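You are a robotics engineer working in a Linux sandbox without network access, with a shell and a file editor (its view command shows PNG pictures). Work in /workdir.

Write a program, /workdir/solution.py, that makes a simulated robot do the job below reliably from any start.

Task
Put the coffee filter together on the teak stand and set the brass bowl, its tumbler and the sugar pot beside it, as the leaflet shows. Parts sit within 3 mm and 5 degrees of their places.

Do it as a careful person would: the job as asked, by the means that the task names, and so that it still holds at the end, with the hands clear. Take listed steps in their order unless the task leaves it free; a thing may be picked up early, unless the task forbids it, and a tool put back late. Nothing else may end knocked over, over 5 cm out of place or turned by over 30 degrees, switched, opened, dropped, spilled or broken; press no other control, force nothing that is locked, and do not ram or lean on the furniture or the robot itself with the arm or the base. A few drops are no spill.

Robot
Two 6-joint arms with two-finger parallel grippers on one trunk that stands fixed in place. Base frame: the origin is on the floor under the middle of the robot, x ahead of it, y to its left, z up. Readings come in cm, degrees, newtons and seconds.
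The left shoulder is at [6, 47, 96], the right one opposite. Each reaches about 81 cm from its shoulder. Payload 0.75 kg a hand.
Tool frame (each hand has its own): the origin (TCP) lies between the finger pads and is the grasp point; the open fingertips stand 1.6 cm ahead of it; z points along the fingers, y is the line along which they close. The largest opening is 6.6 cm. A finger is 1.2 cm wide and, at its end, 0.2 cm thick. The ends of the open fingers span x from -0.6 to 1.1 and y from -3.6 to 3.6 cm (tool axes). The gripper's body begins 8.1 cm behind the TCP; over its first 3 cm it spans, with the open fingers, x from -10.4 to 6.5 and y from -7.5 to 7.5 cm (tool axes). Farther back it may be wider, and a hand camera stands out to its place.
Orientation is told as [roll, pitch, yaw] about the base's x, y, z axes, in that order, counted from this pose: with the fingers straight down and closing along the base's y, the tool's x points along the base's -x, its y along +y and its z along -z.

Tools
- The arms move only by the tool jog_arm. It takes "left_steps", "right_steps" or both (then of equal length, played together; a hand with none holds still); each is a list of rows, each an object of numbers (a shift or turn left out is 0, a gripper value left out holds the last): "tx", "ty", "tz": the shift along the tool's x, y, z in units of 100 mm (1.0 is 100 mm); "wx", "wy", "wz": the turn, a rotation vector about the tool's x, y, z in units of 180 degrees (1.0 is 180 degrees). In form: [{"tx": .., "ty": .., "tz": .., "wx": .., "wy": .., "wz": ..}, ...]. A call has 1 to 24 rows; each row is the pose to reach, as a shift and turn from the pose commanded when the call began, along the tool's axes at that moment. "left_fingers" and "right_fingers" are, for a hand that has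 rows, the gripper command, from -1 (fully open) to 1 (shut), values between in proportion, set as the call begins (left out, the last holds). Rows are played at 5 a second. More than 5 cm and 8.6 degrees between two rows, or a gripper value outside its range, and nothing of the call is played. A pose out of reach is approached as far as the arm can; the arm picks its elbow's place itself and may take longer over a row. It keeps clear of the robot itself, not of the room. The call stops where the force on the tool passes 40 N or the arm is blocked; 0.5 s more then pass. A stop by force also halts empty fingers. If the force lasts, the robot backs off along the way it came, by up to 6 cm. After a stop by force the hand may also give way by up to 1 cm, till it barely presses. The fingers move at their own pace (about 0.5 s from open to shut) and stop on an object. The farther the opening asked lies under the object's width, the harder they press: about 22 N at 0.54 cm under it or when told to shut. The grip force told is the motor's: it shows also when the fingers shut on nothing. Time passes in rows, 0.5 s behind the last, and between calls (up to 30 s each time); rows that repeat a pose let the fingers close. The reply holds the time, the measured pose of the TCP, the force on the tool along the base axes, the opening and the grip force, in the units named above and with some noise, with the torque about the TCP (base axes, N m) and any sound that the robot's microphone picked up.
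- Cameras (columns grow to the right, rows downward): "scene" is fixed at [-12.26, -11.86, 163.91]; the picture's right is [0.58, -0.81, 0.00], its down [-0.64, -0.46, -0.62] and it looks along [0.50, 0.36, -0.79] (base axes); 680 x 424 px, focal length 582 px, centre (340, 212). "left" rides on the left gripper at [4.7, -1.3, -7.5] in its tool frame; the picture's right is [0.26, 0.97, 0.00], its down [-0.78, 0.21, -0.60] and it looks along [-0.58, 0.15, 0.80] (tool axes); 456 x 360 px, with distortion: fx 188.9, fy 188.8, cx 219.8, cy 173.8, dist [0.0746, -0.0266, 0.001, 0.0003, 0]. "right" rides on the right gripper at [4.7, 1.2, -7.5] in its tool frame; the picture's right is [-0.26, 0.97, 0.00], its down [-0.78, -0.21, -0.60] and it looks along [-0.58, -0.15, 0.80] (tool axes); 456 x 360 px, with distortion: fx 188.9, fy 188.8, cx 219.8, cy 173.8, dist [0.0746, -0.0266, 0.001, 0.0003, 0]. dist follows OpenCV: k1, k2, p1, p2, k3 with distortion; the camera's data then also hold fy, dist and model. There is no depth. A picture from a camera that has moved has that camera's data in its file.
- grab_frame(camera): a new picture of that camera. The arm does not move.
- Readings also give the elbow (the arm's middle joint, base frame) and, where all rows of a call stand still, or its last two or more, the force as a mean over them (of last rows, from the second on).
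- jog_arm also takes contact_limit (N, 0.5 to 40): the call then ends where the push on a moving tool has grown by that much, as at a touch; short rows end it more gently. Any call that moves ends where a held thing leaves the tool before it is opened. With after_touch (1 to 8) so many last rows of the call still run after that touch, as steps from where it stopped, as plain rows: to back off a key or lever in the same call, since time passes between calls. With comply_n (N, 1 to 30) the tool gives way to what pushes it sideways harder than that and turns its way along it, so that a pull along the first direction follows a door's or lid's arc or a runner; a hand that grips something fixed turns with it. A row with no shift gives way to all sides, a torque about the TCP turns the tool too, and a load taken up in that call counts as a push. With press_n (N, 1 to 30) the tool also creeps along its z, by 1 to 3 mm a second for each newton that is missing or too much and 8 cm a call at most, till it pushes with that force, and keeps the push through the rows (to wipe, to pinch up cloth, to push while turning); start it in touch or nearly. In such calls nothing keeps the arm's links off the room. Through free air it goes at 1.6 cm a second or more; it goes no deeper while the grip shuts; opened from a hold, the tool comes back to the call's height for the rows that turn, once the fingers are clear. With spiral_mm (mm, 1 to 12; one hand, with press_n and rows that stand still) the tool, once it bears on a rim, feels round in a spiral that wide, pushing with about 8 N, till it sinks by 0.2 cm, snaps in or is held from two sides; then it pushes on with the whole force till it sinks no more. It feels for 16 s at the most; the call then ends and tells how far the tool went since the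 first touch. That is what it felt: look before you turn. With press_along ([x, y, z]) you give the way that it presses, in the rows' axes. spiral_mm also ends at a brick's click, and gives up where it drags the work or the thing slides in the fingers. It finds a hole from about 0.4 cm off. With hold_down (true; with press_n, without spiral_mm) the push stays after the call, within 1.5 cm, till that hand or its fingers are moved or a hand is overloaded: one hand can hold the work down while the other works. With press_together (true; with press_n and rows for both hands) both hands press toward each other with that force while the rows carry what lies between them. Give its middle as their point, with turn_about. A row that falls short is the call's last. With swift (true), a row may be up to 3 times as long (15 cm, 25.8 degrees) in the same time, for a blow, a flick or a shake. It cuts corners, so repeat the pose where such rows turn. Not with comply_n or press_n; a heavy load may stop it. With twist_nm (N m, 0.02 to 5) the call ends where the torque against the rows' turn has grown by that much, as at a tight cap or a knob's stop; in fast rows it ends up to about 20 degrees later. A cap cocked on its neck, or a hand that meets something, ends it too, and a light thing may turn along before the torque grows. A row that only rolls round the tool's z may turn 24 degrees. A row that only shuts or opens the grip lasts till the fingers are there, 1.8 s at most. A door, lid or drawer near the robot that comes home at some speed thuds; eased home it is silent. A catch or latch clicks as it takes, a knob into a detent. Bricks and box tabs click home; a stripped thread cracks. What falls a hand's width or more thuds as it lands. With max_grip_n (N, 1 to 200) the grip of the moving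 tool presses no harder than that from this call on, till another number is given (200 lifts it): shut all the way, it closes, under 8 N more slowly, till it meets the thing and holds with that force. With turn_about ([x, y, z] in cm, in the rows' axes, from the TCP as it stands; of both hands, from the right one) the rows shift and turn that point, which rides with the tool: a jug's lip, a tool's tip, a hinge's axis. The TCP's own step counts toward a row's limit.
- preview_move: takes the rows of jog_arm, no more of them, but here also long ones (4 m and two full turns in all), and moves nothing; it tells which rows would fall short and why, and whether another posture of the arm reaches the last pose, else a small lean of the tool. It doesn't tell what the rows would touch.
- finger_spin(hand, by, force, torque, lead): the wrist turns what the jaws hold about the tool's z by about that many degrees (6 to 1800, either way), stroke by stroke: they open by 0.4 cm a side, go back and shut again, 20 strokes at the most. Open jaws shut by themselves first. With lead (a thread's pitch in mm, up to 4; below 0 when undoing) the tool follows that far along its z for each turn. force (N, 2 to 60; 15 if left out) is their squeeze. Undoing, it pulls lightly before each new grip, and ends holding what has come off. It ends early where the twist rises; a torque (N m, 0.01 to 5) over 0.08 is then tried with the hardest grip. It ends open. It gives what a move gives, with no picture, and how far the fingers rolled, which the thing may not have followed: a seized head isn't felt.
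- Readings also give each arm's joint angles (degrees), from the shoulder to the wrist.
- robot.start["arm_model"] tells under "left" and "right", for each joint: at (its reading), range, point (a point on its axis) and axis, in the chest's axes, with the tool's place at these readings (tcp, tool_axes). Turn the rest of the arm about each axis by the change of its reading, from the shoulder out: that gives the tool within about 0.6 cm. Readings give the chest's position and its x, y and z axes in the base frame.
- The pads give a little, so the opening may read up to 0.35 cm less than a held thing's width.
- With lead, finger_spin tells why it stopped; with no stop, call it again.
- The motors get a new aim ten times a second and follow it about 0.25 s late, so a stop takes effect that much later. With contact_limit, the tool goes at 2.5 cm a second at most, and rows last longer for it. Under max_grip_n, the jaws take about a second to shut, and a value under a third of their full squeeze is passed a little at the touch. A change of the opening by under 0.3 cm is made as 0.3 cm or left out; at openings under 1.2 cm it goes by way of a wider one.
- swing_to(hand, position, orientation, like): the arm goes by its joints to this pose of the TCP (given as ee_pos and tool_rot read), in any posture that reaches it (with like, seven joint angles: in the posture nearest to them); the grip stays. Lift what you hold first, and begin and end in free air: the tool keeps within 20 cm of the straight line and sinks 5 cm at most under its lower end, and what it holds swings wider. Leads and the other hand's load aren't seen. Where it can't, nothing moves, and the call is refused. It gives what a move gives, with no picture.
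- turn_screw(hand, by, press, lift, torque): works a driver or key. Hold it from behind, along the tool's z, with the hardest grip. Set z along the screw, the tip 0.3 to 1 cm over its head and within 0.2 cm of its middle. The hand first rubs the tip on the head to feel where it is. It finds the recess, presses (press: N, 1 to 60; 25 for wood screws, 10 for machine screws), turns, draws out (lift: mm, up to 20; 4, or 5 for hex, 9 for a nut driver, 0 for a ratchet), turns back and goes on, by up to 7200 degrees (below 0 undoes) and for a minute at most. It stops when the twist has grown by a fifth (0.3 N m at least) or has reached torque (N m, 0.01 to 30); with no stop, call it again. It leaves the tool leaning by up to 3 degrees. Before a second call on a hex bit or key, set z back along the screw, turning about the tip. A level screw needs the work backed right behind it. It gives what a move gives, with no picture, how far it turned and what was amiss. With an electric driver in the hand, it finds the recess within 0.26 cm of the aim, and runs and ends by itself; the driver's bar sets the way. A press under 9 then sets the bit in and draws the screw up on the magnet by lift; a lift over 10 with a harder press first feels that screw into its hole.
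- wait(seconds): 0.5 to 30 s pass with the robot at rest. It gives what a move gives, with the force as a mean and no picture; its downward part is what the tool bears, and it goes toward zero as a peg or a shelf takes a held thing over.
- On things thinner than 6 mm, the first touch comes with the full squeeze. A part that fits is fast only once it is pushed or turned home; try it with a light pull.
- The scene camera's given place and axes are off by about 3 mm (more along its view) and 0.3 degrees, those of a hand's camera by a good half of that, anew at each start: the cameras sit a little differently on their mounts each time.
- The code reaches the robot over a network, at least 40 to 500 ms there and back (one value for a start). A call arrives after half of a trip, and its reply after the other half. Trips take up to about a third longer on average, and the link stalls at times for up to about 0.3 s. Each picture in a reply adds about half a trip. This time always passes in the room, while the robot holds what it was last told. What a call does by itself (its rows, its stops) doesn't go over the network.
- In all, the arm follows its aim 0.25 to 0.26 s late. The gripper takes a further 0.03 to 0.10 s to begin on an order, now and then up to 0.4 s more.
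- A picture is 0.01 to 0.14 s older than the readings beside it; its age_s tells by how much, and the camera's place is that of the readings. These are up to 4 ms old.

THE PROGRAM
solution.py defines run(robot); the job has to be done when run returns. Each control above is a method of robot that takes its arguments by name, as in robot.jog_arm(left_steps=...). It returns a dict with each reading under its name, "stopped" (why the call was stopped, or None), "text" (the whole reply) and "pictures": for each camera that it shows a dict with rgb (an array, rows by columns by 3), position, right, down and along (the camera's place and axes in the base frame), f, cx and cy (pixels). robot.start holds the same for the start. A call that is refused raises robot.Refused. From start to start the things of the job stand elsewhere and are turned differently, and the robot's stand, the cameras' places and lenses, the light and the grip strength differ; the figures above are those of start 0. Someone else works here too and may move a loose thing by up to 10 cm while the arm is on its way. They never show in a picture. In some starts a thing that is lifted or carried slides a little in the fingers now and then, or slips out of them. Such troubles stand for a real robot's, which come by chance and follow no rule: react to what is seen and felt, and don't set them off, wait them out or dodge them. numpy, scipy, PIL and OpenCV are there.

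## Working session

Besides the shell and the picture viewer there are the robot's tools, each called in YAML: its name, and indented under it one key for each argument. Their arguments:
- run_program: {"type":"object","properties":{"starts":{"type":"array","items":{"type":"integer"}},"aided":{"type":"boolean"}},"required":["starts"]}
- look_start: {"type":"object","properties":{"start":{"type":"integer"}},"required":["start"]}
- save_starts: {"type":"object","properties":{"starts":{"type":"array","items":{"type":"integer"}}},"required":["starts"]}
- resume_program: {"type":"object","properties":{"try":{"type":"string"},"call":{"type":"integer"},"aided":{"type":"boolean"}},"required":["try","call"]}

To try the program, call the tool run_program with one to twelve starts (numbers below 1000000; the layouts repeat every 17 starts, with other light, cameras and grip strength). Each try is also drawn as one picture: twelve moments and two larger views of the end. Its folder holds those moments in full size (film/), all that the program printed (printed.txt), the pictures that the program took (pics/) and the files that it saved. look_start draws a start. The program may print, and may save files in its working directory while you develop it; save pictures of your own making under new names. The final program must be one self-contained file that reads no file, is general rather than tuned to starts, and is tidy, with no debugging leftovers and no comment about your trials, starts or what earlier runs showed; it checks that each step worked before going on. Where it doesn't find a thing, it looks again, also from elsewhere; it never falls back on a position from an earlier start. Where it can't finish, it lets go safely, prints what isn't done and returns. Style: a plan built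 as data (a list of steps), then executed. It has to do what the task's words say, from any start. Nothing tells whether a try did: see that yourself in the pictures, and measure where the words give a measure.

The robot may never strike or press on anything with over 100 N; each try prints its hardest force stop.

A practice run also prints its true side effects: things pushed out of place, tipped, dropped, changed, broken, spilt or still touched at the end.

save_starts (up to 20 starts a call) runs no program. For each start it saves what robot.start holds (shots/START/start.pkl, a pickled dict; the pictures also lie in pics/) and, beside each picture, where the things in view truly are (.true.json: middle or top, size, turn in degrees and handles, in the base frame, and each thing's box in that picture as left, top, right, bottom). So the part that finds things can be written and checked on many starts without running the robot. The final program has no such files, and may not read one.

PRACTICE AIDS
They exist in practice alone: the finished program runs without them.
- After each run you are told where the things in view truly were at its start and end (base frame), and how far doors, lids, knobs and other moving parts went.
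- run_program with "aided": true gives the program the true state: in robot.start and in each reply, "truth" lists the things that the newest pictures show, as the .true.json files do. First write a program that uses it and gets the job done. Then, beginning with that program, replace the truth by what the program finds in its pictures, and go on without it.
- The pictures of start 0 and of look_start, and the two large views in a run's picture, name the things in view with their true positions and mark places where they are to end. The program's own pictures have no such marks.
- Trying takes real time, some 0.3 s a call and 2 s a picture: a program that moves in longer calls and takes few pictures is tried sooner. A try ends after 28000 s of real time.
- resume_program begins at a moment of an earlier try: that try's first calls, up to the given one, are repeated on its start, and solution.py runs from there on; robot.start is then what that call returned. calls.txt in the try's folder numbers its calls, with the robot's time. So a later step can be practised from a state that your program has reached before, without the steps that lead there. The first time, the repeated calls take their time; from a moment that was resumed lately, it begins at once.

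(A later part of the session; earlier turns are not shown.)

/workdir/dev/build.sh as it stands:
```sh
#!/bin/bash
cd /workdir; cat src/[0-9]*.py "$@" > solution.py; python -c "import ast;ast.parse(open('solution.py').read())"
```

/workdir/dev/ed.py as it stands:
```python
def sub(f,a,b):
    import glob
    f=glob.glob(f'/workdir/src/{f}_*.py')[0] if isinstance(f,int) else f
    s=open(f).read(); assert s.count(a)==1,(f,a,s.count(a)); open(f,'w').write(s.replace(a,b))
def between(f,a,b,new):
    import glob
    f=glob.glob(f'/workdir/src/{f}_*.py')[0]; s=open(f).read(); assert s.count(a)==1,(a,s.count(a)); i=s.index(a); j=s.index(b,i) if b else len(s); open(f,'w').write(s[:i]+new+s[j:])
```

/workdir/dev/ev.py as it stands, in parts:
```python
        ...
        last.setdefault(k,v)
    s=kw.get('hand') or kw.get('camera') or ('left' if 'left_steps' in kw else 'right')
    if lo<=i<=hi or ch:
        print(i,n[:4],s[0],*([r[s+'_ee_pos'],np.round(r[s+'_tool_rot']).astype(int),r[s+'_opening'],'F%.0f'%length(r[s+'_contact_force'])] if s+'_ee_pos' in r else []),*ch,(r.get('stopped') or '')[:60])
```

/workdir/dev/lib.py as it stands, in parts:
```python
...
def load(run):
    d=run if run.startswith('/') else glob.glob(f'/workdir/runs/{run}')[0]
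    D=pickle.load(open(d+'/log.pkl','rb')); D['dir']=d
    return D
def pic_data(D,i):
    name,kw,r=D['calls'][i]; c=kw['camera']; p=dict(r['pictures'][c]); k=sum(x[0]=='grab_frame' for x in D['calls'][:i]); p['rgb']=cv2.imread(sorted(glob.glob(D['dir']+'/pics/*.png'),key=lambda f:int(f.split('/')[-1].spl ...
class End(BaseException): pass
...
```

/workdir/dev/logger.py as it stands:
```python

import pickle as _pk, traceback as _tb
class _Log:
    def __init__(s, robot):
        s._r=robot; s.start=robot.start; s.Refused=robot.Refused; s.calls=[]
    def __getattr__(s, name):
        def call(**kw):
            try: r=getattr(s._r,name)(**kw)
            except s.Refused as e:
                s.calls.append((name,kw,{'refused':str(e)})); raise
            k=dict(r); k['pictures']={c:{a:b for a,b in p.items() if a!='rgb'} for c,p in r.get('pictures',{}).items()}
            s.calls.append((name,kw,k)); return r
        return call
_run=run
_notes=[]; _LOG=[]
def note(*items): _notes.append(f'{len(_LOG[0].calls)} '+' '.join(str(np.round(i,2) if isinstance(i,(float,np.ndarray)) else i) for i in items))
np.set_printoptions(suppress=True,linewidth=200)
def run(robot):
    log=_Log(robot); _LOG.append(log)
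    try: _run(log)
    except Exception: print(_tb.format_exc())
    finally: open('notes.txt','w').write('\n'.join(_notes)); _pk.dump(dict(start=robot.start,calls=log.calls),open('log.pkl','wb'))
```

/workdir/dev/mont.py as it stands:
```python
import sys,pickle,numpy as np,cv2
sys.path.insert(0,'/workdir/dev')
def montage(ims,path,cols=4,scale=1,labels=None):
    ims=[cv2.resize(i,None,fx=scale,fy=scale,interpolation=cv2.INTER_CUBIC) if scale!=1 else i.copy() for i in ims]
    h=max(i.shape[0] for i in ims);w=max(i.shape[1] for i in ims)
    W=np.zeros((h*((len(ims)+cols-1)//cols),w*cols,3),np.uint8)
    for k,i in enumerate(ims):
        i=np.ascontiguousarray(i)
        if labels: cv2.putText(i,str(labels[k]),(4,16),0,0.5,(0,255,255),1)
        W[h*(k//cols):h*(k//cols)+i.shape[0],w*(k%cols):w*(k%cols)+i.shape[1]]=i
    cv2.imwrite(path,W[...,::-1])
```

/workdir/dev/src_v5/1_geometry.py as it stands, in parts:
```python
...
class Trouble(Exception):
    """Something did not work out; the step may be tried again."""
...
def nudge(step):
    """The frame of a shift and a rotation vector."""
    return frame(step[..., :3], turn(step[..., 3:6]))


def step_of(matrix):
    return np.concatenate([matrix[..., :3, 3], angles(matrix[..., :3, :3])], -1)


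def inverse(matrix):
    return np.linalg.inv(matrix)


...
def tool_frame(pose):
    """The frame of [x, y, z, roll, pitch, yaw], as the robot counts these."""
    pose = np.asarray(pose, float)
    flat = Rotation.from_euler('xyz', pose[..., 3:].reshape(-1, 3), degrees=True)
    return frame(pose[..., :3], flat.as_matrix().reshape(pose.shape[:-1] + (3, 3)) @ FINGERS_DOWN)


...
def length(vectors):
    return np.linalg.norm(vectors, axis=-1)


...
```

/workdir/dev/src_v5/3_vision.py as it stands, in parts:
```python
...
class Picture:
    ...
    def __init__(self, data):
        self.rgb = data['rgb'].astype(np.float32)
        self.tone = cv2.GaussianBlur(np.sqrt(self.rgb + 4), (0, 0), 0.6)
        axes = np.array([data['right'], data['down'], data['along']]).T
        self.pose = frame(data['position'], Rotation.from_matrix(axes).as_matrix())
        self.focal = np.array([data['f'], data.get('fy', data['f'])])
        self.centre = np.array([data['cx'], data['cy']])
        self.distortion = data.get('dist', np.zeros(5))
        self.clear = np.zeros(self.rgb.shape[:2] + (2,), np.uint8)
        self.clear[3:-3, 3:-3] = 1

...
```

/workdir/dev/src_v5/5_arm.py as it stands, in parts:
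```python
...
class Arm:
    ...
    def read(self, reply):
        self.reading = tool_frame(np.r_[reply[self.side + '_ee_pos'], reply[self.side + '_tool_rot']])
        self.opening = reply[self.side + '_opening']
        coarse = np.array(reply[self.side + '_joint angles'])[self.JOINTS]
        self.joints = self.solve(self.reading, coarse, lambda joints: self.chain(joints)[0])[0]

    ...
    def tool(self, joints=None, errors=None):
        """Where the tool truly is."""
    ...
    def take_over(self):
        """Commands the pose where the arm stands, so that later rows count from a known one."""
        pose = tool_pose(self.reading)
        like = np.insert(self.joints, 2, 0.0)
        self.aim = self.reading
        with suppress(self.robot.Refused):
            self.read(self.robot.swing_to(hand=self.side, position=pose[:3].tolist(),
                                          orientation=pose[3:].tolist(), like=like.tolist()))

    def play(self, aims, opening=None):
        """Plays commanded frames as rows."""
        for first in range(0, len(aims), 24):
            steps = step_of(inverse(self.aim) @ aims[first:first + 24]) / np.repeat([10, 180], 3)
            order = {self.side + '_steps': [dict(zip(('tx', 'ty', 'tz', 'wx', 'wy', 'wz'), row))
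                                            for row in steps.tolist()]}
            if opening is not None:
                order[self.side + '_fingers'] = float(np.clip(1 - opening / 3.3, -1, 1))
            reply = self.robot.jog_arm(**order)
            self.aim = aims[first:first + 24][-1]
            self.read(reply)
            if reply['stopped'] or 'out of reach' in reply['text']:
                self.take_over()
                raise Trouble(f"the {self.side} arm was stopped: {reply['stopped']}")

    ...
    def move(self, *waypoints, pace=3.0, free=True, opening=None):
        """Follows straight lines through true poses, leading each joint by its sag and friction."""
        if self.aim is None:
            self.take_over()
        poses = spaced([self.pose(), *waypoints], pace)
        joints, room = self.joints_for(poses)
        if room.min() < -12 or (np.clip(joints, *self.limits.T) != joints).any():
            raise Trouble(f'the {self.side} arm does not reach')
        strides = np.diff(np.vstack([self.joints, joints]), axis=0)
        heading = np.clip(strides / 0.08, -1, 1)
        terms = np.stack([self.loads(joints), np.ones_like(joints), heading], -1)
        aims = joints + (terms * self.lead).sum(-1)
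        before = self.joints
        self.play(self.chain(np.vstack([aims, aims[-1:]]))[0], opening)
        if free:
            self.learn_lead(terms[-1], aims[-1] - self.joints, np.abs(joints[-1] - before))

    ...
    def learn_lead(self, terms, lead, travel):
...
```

```bash
cd /workdir/dev; export OMP_NUM_THREADS=1 OPENBLAS_NUM_THREADS=1; cat > lag.py <<'EOF'
from lib import *
out=[]; first=[]
for d in sorted(sum((glob.glob(f'/workdir/runs/{p}') for p in sys.argv[1:]),[])):
    D=load(d); aim={}; rd={s:tool_frame(np.r_[D['start'][s+'_ee_pos'],D['start'][s+'_tool_rot']]) for s in ('left','right')}
    for i,(n,kw,r) in enumerate(D['calls'],1):
        if 'refused' in r or n in('grab_frame','wait'): continue
        if n=='swing_to': aim[kw['hand']]=tool_frame(np.r_[kw['position'],kw['orientation']]); continue
        s='left' if 'left_steps' in kw else 'right'; rows=np.array([list(x.values()) for x in kw[s+'_steps']])*np.repeat([10,180],3)
        aim[s]=aim[s]@nudge(rows[-1]); lag=step_of(inverse(aim[s])@tool_frame(np.r_[r[s+'_ee_pos'],r[s+'_tool_rot']]))
        F=nudge(np.vstack([np.zeros(6),rows])); st=step_of(inverse(F[:-1])@F[1:])
        out.append((length(lag[:3]),length(lag[3:]),length(r[s+'_contact_force']),length(st[:,:3]).max(),length(st[:,3:]).max()))
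        if out[-1][0]>2.8 or out[-1][1]>5: print(d[-12:],i,len(rows),np.round(out[-1],1),r[s+'_ee_pos'],r[s+'_opening'])
print(np.percentile(out,[50,90,99,99.9,100],axis=0))
EOF
python lag.py '023_*' '027_*' '022_*'
```

```text
s/022_start0 489 6 [3.8 3.7 8.  1.5 1.4] [46.07, -4.64, 80.72] 0.51
s/022_start0 491 4 [ 3.2  3.  23.   1.2  2.5] [46.04, -3.82, 81.94] 0.51
s/022_start0 492 4 [ 3.   2.8 15.3  0.   0. ] [46.2, -3.77, 82.11] 3.01
s/022_start0 493 2 [3.3 3.5 5.7 3.2 0.5] [46.25, -3.78, 84.97] 3.01
s/022_start0 494 4 [ 3.1  3.2 12.1  0.   0. ] [46.23, -3.93, 85.11] 0.0
s/022_start0 525 2 [ 2.9  2.9 23.9  1.2  1.3] [45.85, -3.91, 82.47] 3.17
s/022_start0 526 2 [ 3.1  3.2 10.7  0.1  0.2] [45.81, -3.79, 82.44] 3.17
s/022_start0 529 6 [3.5 3.4 9.3 2.2 1.6] [45.86, -3.94, 80.97] 0.48
s/022_start0 531 2 [3.8 3.5 6.7 1.  0.3] [45.8, -3.84, 81.68] 0.48
s/022_start0 533 7 [ 2.9  2.9 20.6  1.1  3.8] [46.68, -0.56, 82.05] 0.48
s/022_start3 236 2 [ 2.9  2.7 24.1  1.3  1.3] [46.42, -3.55, 82.34] 3.18
s/022_start3 242 6 [ 3.7  3.7 10.5  0.9  0.9] [46.64, -3.69, 80.93] 0.53
s/022_start3 281 6 [3.5 3.6 7.5 2.2 1.8] [48.81, 5.16, 82.26] 0.49
s/022_start3 316 6 [2.8 3.3 6.4 1.2 0.9] [37.16, 7.3, 83.97] 0.45
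s/022_start3 354 6 [3.2 3.3 7.5 0.7 0.6] [39.32, 0.66, 80.78] 5.08
s/022_start3 356 2 [3.  2.6 9.9 1.1 0.3] [39.35, 0.65, 82.11] 5.08
s/022_start3 371 2 [3.2 3.6 9.5 0.4 0.4] [50.41, 7.8, 81.07] 5.08
s/022_start4 286 2 [3.1 3.3 4.7 4.2 1.1] [43.33, -4.24, 84.59] 3.03
s/022_start4 287 4 [2.9 2.7 5.9 0.  0. ] [43.44, -4.13, 84.84] 0.0
s/022_start4 326 6 [3.2 3.2 7.1 2.  1.6] [44.56, -4.7, 82.74] 0.51
s/022_start4 529 3 [2.9 3.1 6.9 1.3 0.3] [33.16, -0.83, 82.89] 4.62
s/022_start4 588 2 [ 2.9  2.8 25.9  1.6  1.5] [44.39, 1.12, 83.44] 0.45
s/022_start4 599 7 [3.1 3.5 6.4 2.1 1.5] [43.69, 0.97, 87.53] 2.34
s/022_start4 614 6 [ 3.2  3.6 14.4  1.9  1.9] [44.44, 0.98, 85.53] 0.45
s/022_start4 618 2 [ 2.8  2.9 25.4  1.2  2.4] [44.09, 1.15, 89.89] 0.45
s/022_start4 622 2 [3.1 3.2 5.3 1.7 1.6] [44.06, 1.16, 83.5] 0.45
s/022_start4 633 7 [3.  2.8 4.8 1.9 1.4] [43.94, 0.86, 87.68] 2.34
s/022_start6 260 2 [3.1 3.3 7.3 0.7 0.8] [43.89, -1.14, 81.11] 0.48
s/022_start6 261 2 [2.9 3.1 6.6 0.1 0.2] [44.0, -1.13, 81.22] 0.48
s/022_start6 299 2 [3.5 3.7 6.8 2.3 1.4] [44.59, -0.27, 83.34] 0.44
s/022_start6 300 2 [ 3.   3.  24.   0.5  0.5] [44.57, -0.3, 83.35] 0.44
s/022_start6 302 2 [2.8 2.8 7.1 0.5 0.4] [44.65, -0.38, 83.41] 0.44
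s/022_start6 324 6 [3.3 3.4 5.9 2.2 1.8] [44.35, -0.28, 85.54] 0.46
s/022_start6 328 2 [ 3.   3.1 25.7  1.2  3.4] [44.51, -0.06, 89.87] 0.46
s/022_start6 339 7 [3.2 3.5 6.5 2.2 1.8] [44.19, -0.65, 87.5] 2.36
s/022_start6 352 2 [ 3.1  3.3 10.4  1.7  1.6] [45.5, -0.39, 83.19] 3.3
s/022_start6 353 2 [ 3.   2.9 18.8  0.5  0.6] [45.66, -0.13, 83.67] 3.3
s/022_start6 355 6 [3.6 3.7 7.6 0.8 0.7] [45.55, -0.07, 85.63] 0.48
s/022_start6 357 6 [3.1 3.3 6.  1.9 0.3] [45.54, -0.04, 90.23] 0.48
s/022_start6 359 6 [ 3.   3.  22.6  0.3  3.1] [45.23, -0.38, 90.15] 0.48
s/022_start6 363 2 [ 3.   3.1 17.1  1.8  1.5] [45.06, -0.36, 83.79] 0.48
s/022_start6 365 2 [3.4 3.6 8.7 0.9 0.8] [45.22, -0.38, 84.13] 0.48
023_start200 190 6 [3.4 3.3 7.3 2.3 1.8] [46.7, -1.79, 81.0] 0.52
023_start200 192 2 [3.6 3.6 8.2 1.  0.2] [46.63, -1.71, 81.8] 0.52
023_start200 194 8 [ 3.   3.  20.1  0.9  4.1] [47.4, 1.5, 81.82] 0.52
023_start200 196 9 [ 2.8  2.9 11.1  0.6  3.1] [48.09, 4.83, 81.79] 0.52
023_start200 224 6 [2.9 3.2 4.8 2.1 2.1] [39.28, 4.12, 83.69] 0.43
023_start200 226 7 [2.8 3.1 7.1 1.7 0.2] [39.29, 4.15, 89.67] 0.43
023_start200 240 2 [2.9 3.3 5.9 2.2 2.5] [50.02, 15.63, 83.31] 0.43
023_start200 257 6 [3.6 3.8 7.2 2.5 2.1] [38.02, -4.87, 80.67] 5.06
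023_start200 259 2 [3.1 3.3 5.5 1.1 0.6] [38.01, -4.95, 82.17] 5.06
023_start200 261 6 [ 3.1  3.  22.2  1.   2.6] [40.06, -2.51, 81.65] 5.06
023_start200 276 2 [ 3.   2.8 22.8  1.9  1.8] [50.66, 8.72, 80.9] 5.06
023_start201 220 2 [ 2.9  2.9 20.9  0.5  0.7] [43.57, -0.19, 80.86] 0.49
023_start201 221 2 [ 2.9  2.9 21.3  0.2  0.3] [43.56, -0.21, 81.03] 0.49
023_start201 222 2 [3.1 3.2 8.4 0.2 0.2] [43.51, -0.26, 81.08] 0.49
023_start201 223 2 [3.4 3.7 5.7 0.7 0.9] [43.65, -0.16, 81.31] 0.49
023_start201 264 7 [3.3 3.3 6.5 2.  1.8] [43.75, 0.16, 87.25] 2.36
023_start202 184 2 [2.8 3.4 7.5 3.5 1.4] [43.71, -7.58, 84.04] 0.5
023_start202 236 2 [3.  3.5 6.8 0.4 0.5] [44.75, -0.05, 84.91] 0.54
023_start203 87 8 [2.9 3.1 5.5 1.3 1.1] [53.72, 12.02, 91.25] 6.6
023_start203 120 6 [2.9 3.2 8.6 1.7 1.1] [54.81, 12.39, 91.72] 2.33
023_start203 132 6 [2.9 3.1 6.  2.1 2. ] [39.73, 3.15, 81.24] 1.64
023_start203 160 3 [3.  3.1 6.1 2.6 2.2] [54.81, 11.99, 93.72] 2.82
023_start203 178 3 [2.8 3.  7.  1.5 0.2] [54.41, -20.13, 83.59] 0.62
023_start203 206 7 [ 2.9  2.6 22.   1.4  0.8] [53.93, -1.77, 83.12] 2.33
023_start203 222 2 [ 2.9  2.8 24.   1.7  1.5] [42.22, -7.5, 83.22] 3.1
023_start203 223 4 [2.8 2.8 5.  0.  0. ] [42.18, -7.49, 83.29] 0.53
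023_start203 224 6 [3.9 3.6 7.8 0.8 0.6] [42.19, -7.47, 84.85] 0.53
023_start203 228 6 [3.2 3.5 5.4 1.1 2.2] [44.45, -4.98, 90.87] 0.53
023_start203 230 6 [ 3.   3.1 12.2  1.   2.2] [46.93, -2.54, 90.86] 0.53
023_start204 167 6 [3.9 3.6 7.3 2.3 2.1] [46.39, -5.33, 80.74] 0.57
023_start204 169 6 [3.9 3.8 6.7 1.  0.4] [46.26, -5.23, 83.46] 0.57
023_start204 171 7 [3.2 3.3 6.2 1.1 3.7] [46.78, -2.17, 83.58] 0.57
023_start204 173 7 [ 2.8  2.7 15.4  0.9  3.8] [47.74, 0.69, 83.82] 0.57
023_start204 241 6 [3.2 3.3 7.  0.7 0.3] [36.59, -1.12, 80.83] 5.1
023_start204 243 2 [ 2.8  2.6 12.1  1.1  0.3] [36.61, -1.17, 82.26] 5.1
023_start204 259 2 [3.3 3.3 7.1 2.3 2.3] [50.39, 7.21, 81.14] 5.1
023_start204 260 2 [3.4 3.3 6.4 0.2 0.5] [50.44, 7.12, 81.2] 5.1
023_start205 164 2 [3.  2.8 6.7 0.7 0.4] [46.76, -4.34, 82.03] 3.14
023_start205 169 6 [ 3.5  3.4 14.   1.   0.5] [46.71, -4.17, 80.4] 0.56
023_start205 171 2 [ 3.5  3.  14.2  1.   0.4] [46.7, -4.17, 81.43] 0.56
023_start205 173 8 [ 3.   3.  18.2  0.8  3.1] [47.34, -1.01, 81.39] 0.53
023_start205 240 6 [3.1 3.4 8.2 1.8 1.2] [37.78, -0.15, 80.7] 5.08
023_start205 242 2 [3.1 3.1 7.6 1.1 0.4] [37.78, -0.11, 81.79] 5.08
023_start206 209 6 [3.7 3.4 9.3 0.7 0.8] [45.46, -4.28, 80.77] 0.53
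023_start206 211 2 [3.8 3.4 9.3 1.1 0.3] [45.4, -4.12, 81.82] 0.53
023_start206 213 8 [ 3.1  3.  19.   1.1  3. ] [46.16, -1.22, 81.84] 0.53
023_start206 215 8 [ 2.8  2.9 19.8  0.7  3. ] [47.16, 1.87, 81.92] 0.53
023_start206 283 6 [3.2 3.3 9.1 2.2 2.4] [37.37, -1.58, 80.84] 5.08
023_start206 285 2 [3.2 3.4 8.4 1.1 0.1] [37.38, -1.61, 81.92] 5.08
023_start206 301 2 [ 2.9  2.9 21.3  1.3  0.9] [50.56, 8.13, 81.03] 5.08
023_start206 302 2 [3.1 3.3 6.1 0.7 1. ] [50.66, 7.91, 81.38] 5.08
023_start206 303 2 [ 2.9  2.7 22.7  0.7  0.9] [50.52, 8.02, 81.08] 5.08
023_start206 309 7 [2.9 3.  6.4 2.  1.1] [49.52, 7.77, 83.84] 6.28
023_start207 172 6 [3.8 3.5 9.6 1.7 1.1] [46.6, -3.87, 80.74] 0.54
023_start207 174 2 [ 3.2  2.4 23.9  1.2  0.3] [46.67, -3.98, 82.43] 0.54
023_start207 176 7 [ 2.8  2.6 23.2  0.9  3.6] [47.21, -0.89, 82.0] 0.54
023_start207 180 7 [ 2.8  2.7 21.8  0.8  3.6] [48.43, 4.88, 81.83] 0.54
023_start207 279 2 [ 3.2  3.3 10.   1.1  1. ] [39.62, 0.29, 81.59] 5.07
023_start207 294 2 [ 2.9  2.7 25.4  0.4  0.4] [50.38, 7.76, 80.75] 5.07
023_start207 295 2 [ 2.9  2.9 12.4  0.6  0.2] [50.24, 7.88, 80.8] 5.07
023_start208 228 7 [3.2 3.2 5.6 1.6 0.7] [43.72, 0.76, 87.3] 2.34
023_start208 254 2 [2.9 3.2 6.4 2.1 2.3] [45.44, -6.24, 81.3] 5.08
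023_start208 257 2 [3.  3.4 6.4 0.7 0.8] [45.27, -6.26, 81.3] 5.08
023_start208 260 2 [2.9 3.3 7.1 0.7 0.9] [45.21, -6.14, 81.38] 5.08
023_start209 172 6 [ 3.5  3.5 11.7  1.8  1.5] [46.29, -4.08, 80.84] 0.51
023_start209 174 3 [3.6 3.5 7.2 1.4 0.3] [46.24, -4.03, 83.2] 0.51
023_start209 176 7 [ 2.9  2.9 22.4  1.1  3.7] [46.93, -1.19, 83.3] 0.51
023_start209 247 6 [3.3 3.5 7.6 1.6 1.3] [37.41, -2.83, 80.3] 5.07
023_start209 249 2 [3.5 3.3 7.2 1.1 0.3] [37.4, -2.76, 81.23] 5.07
023_start209 251 6 [ 2.8  3.  11.9  1.3  1.4] [40.11, -0.42, 81.52] 5.07
023_start209 265 2 [3.2 3.6 7.2 1.6 1.5] [50.44, 7.54, 80.87] 5.07
023_start209 266 2 [ 2.8  2.8 24.4  0.4  0.5] [50.44, 7.51, 80.85] 5.07
023_start209 271 7 [3.  3.3 5.4 1.8 1.4] [49.47, 7.27, 83.32] 6.27
s/027_start1 294 6 [ 3.7  3.5 10.4  2.   1.9] [46.71, -4.4, 80.18] 0.51
s/027_start1 334 6 [3.2 3.5 7.2 1.7 1.2] [50.7, 10.6, 82.65] 0.48
s/027_start1 393 6 [2.9 2.9 9.9 2.  1.7] [37.72, -0.11, 80.7] 5.07
s/027_start1 434 6 [3.  3.4 6.5 2.1 2. ] [37.6, 1.02, 80.43] 5.04
s/027_start1 436 2 [3.  3.5 7.2 1.1 0.4] [37.48, 1.14, 81.55] 5.04
s/027_start1 451 2 [ 2.9  3.1 11.6  1.5  1.4] [50.93, 7.95, 80.98] 5.04
/027_start11 50 6 [2.9 2.7 9.6 0.7 0.8] [59.09, 23.29, 82.38] 5.7
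/027_start11 84 2 [2.8 3.1 9.1 2.  2.1] [58.99, 22.12, 81.05] 6.6
/027_start11 86 6 [ 2.9  2.9 10.7  0.6  0.5] [58.88, 22.24, 82.98] 5.68
/027_start11 88 2 [3.1 3.1 7.  1.  0.2] [58.83, 22.31, 83.79] 5.68
/027_start11 130 8 [3.  3.4 6.8 2.1 1.8] [54.77, 12.6, 98.76] 6.58
/027_start11 308 2 [3.2 3.5 6.8 0.7 0.6] [55.52, 12.14, 93.36] 1.24
/027_start11 309 2 [3.  3.4 6.1 0.1 0.4] [55.54, 12.09, 93.7] 1.24
/027_start11 330 6 [3.1 3.1 6.5 2.1 1.9] [44.1, 2.66, 81.26] 1.61
/027_start11 346 2 [3.  3.3 6.3 1.  1.1] [55.41, 11.89, 93.13] 1.63
/027_start11 357 3 [3.1 3.4 5.4 2.4 1.3] [54.84, 12.19, 93.47] 2.83
/027_start11 397 2 [ 3.4  3.1 26.5  1.6  1.7] [55.57, -1.02, 81.02] 0.53
/027_start11 403 7 [ 2.9  2.9 27.2  1.6  1.2] [54.48, -2.06, 83.07] 2.32
/027_start11 422 6 [3.6 3.6 6.7 2.3 1.8] [44.44, -3.21, 84.73] 0.55
/027_start11 424 7 [3.4 3.6 6.9 1.7 0.5] [44.39, -3.17, 90.71] 0.55
/027_start11 438 2 [2.8 2.9 5.3 1.3 1. ] [54.77, 4.79, 84.72] 0.53
/027_start11 475 2 [2.9 3.  5.1 1.5 1.4] [55.69, -7.01, 81.45] 5.04
/027_start11 478 2 [ 2.8  2.7 22.4  0.3  0.5] [55.51, -7.08, 81.08] 5.04
/027_start11 479 2 [ 2.9  3.  11.1  0.2  0.5] [55.44, -7.04, 81.09] 5.04
/027_start14 97 22 [ 3.6  5.1 37.4  1.   3.8] [34.86, 14.35, 90.37] 1.25
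/027_start14 98 4 [ 3.7  5.2 36.2  0.   0. ] [35.01, 14.46, 90.32] 3.74
s/027_start9 94 22 [ 2.9  6.  35.   0.9  3.9] [35.74, 22.03, 90.69] 1.24
s/027_start9 95 4 [ 3.   5.8 34.6  0.   0. ] [35.71, 22.01, 90.73] 3.74
s/027_start9 372 7 [ 2.9  2.5 24.5  1.3  0.4] [45.14, 7.21, 83.51] 2.3
s/027_start9 389 6 [3.  3.2 8.5 0.6 0.7] [33.15, -0.55, 83.73] 0.46
s/027_start9 391 7 [3.  3.6 6.6 1.8 0.4] [33.06, -0.36, 89.64] 0.46
s/027_start9 440 6 [3.  3.1 7.2 2.1 2.1] [33.9, 0.45, 83.74] 0.44
s/027_start9 442 7 [3.  3.5 6.9 1.7 0.2] [33.85, 0.6, 89.65] 0.44
s/027_start9 505 2 [3.2 3.4 9.9 1.  1.1] [45.24, 2.88, 81.2] 5.02
[[ 1.09  1.5   7.9   1.18  0.88]
 [ 2.19  2.55 18.43  2.87  4.61]
 [ 3.14  3.34 23.84  3.44  6.06]
 [ 3.76  3.77 28.62  4.47  6.49]
 [ 3.94  5.97 37.42  4.6   7.96]]
```

```bash
cd /workdir/dev; export OMP_NUM_THREADS=1 OPENBLAS_NUM_THREADS=1; python - <<'EOF'
from ed import *
sub(5,'''        """Plays commanded frames as rows."""
''','''        """Plays commanded frames as rows, with more rows if it is a long way to the first."""
        way = step_of(inverse(self.aim) @ aims[0])
        shares = np.linspace(0, 1, 2 + int(max(length(way[:3]) / 4.5, length(way[3:]) / 8)))[1:]
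        aims = np.vstack([self.aim @ nudge(np.outer(shares, way)), aims[1:]])
''')
sub(5,'''        if free:
            self.learn_lead(''','''        miss = length(self.tool()[:3, 3] - poses[-1, :3])
        if miss > 1.3: note('MISS', miss, free)
        if miss > 3:
            self.take_over()
            raise Trouble(f'the {self.side} arm is held up')
        if free:
            self.learn_lead(''')
EOF
./build.sh dev/logger.py
```

```text
(no output)
```

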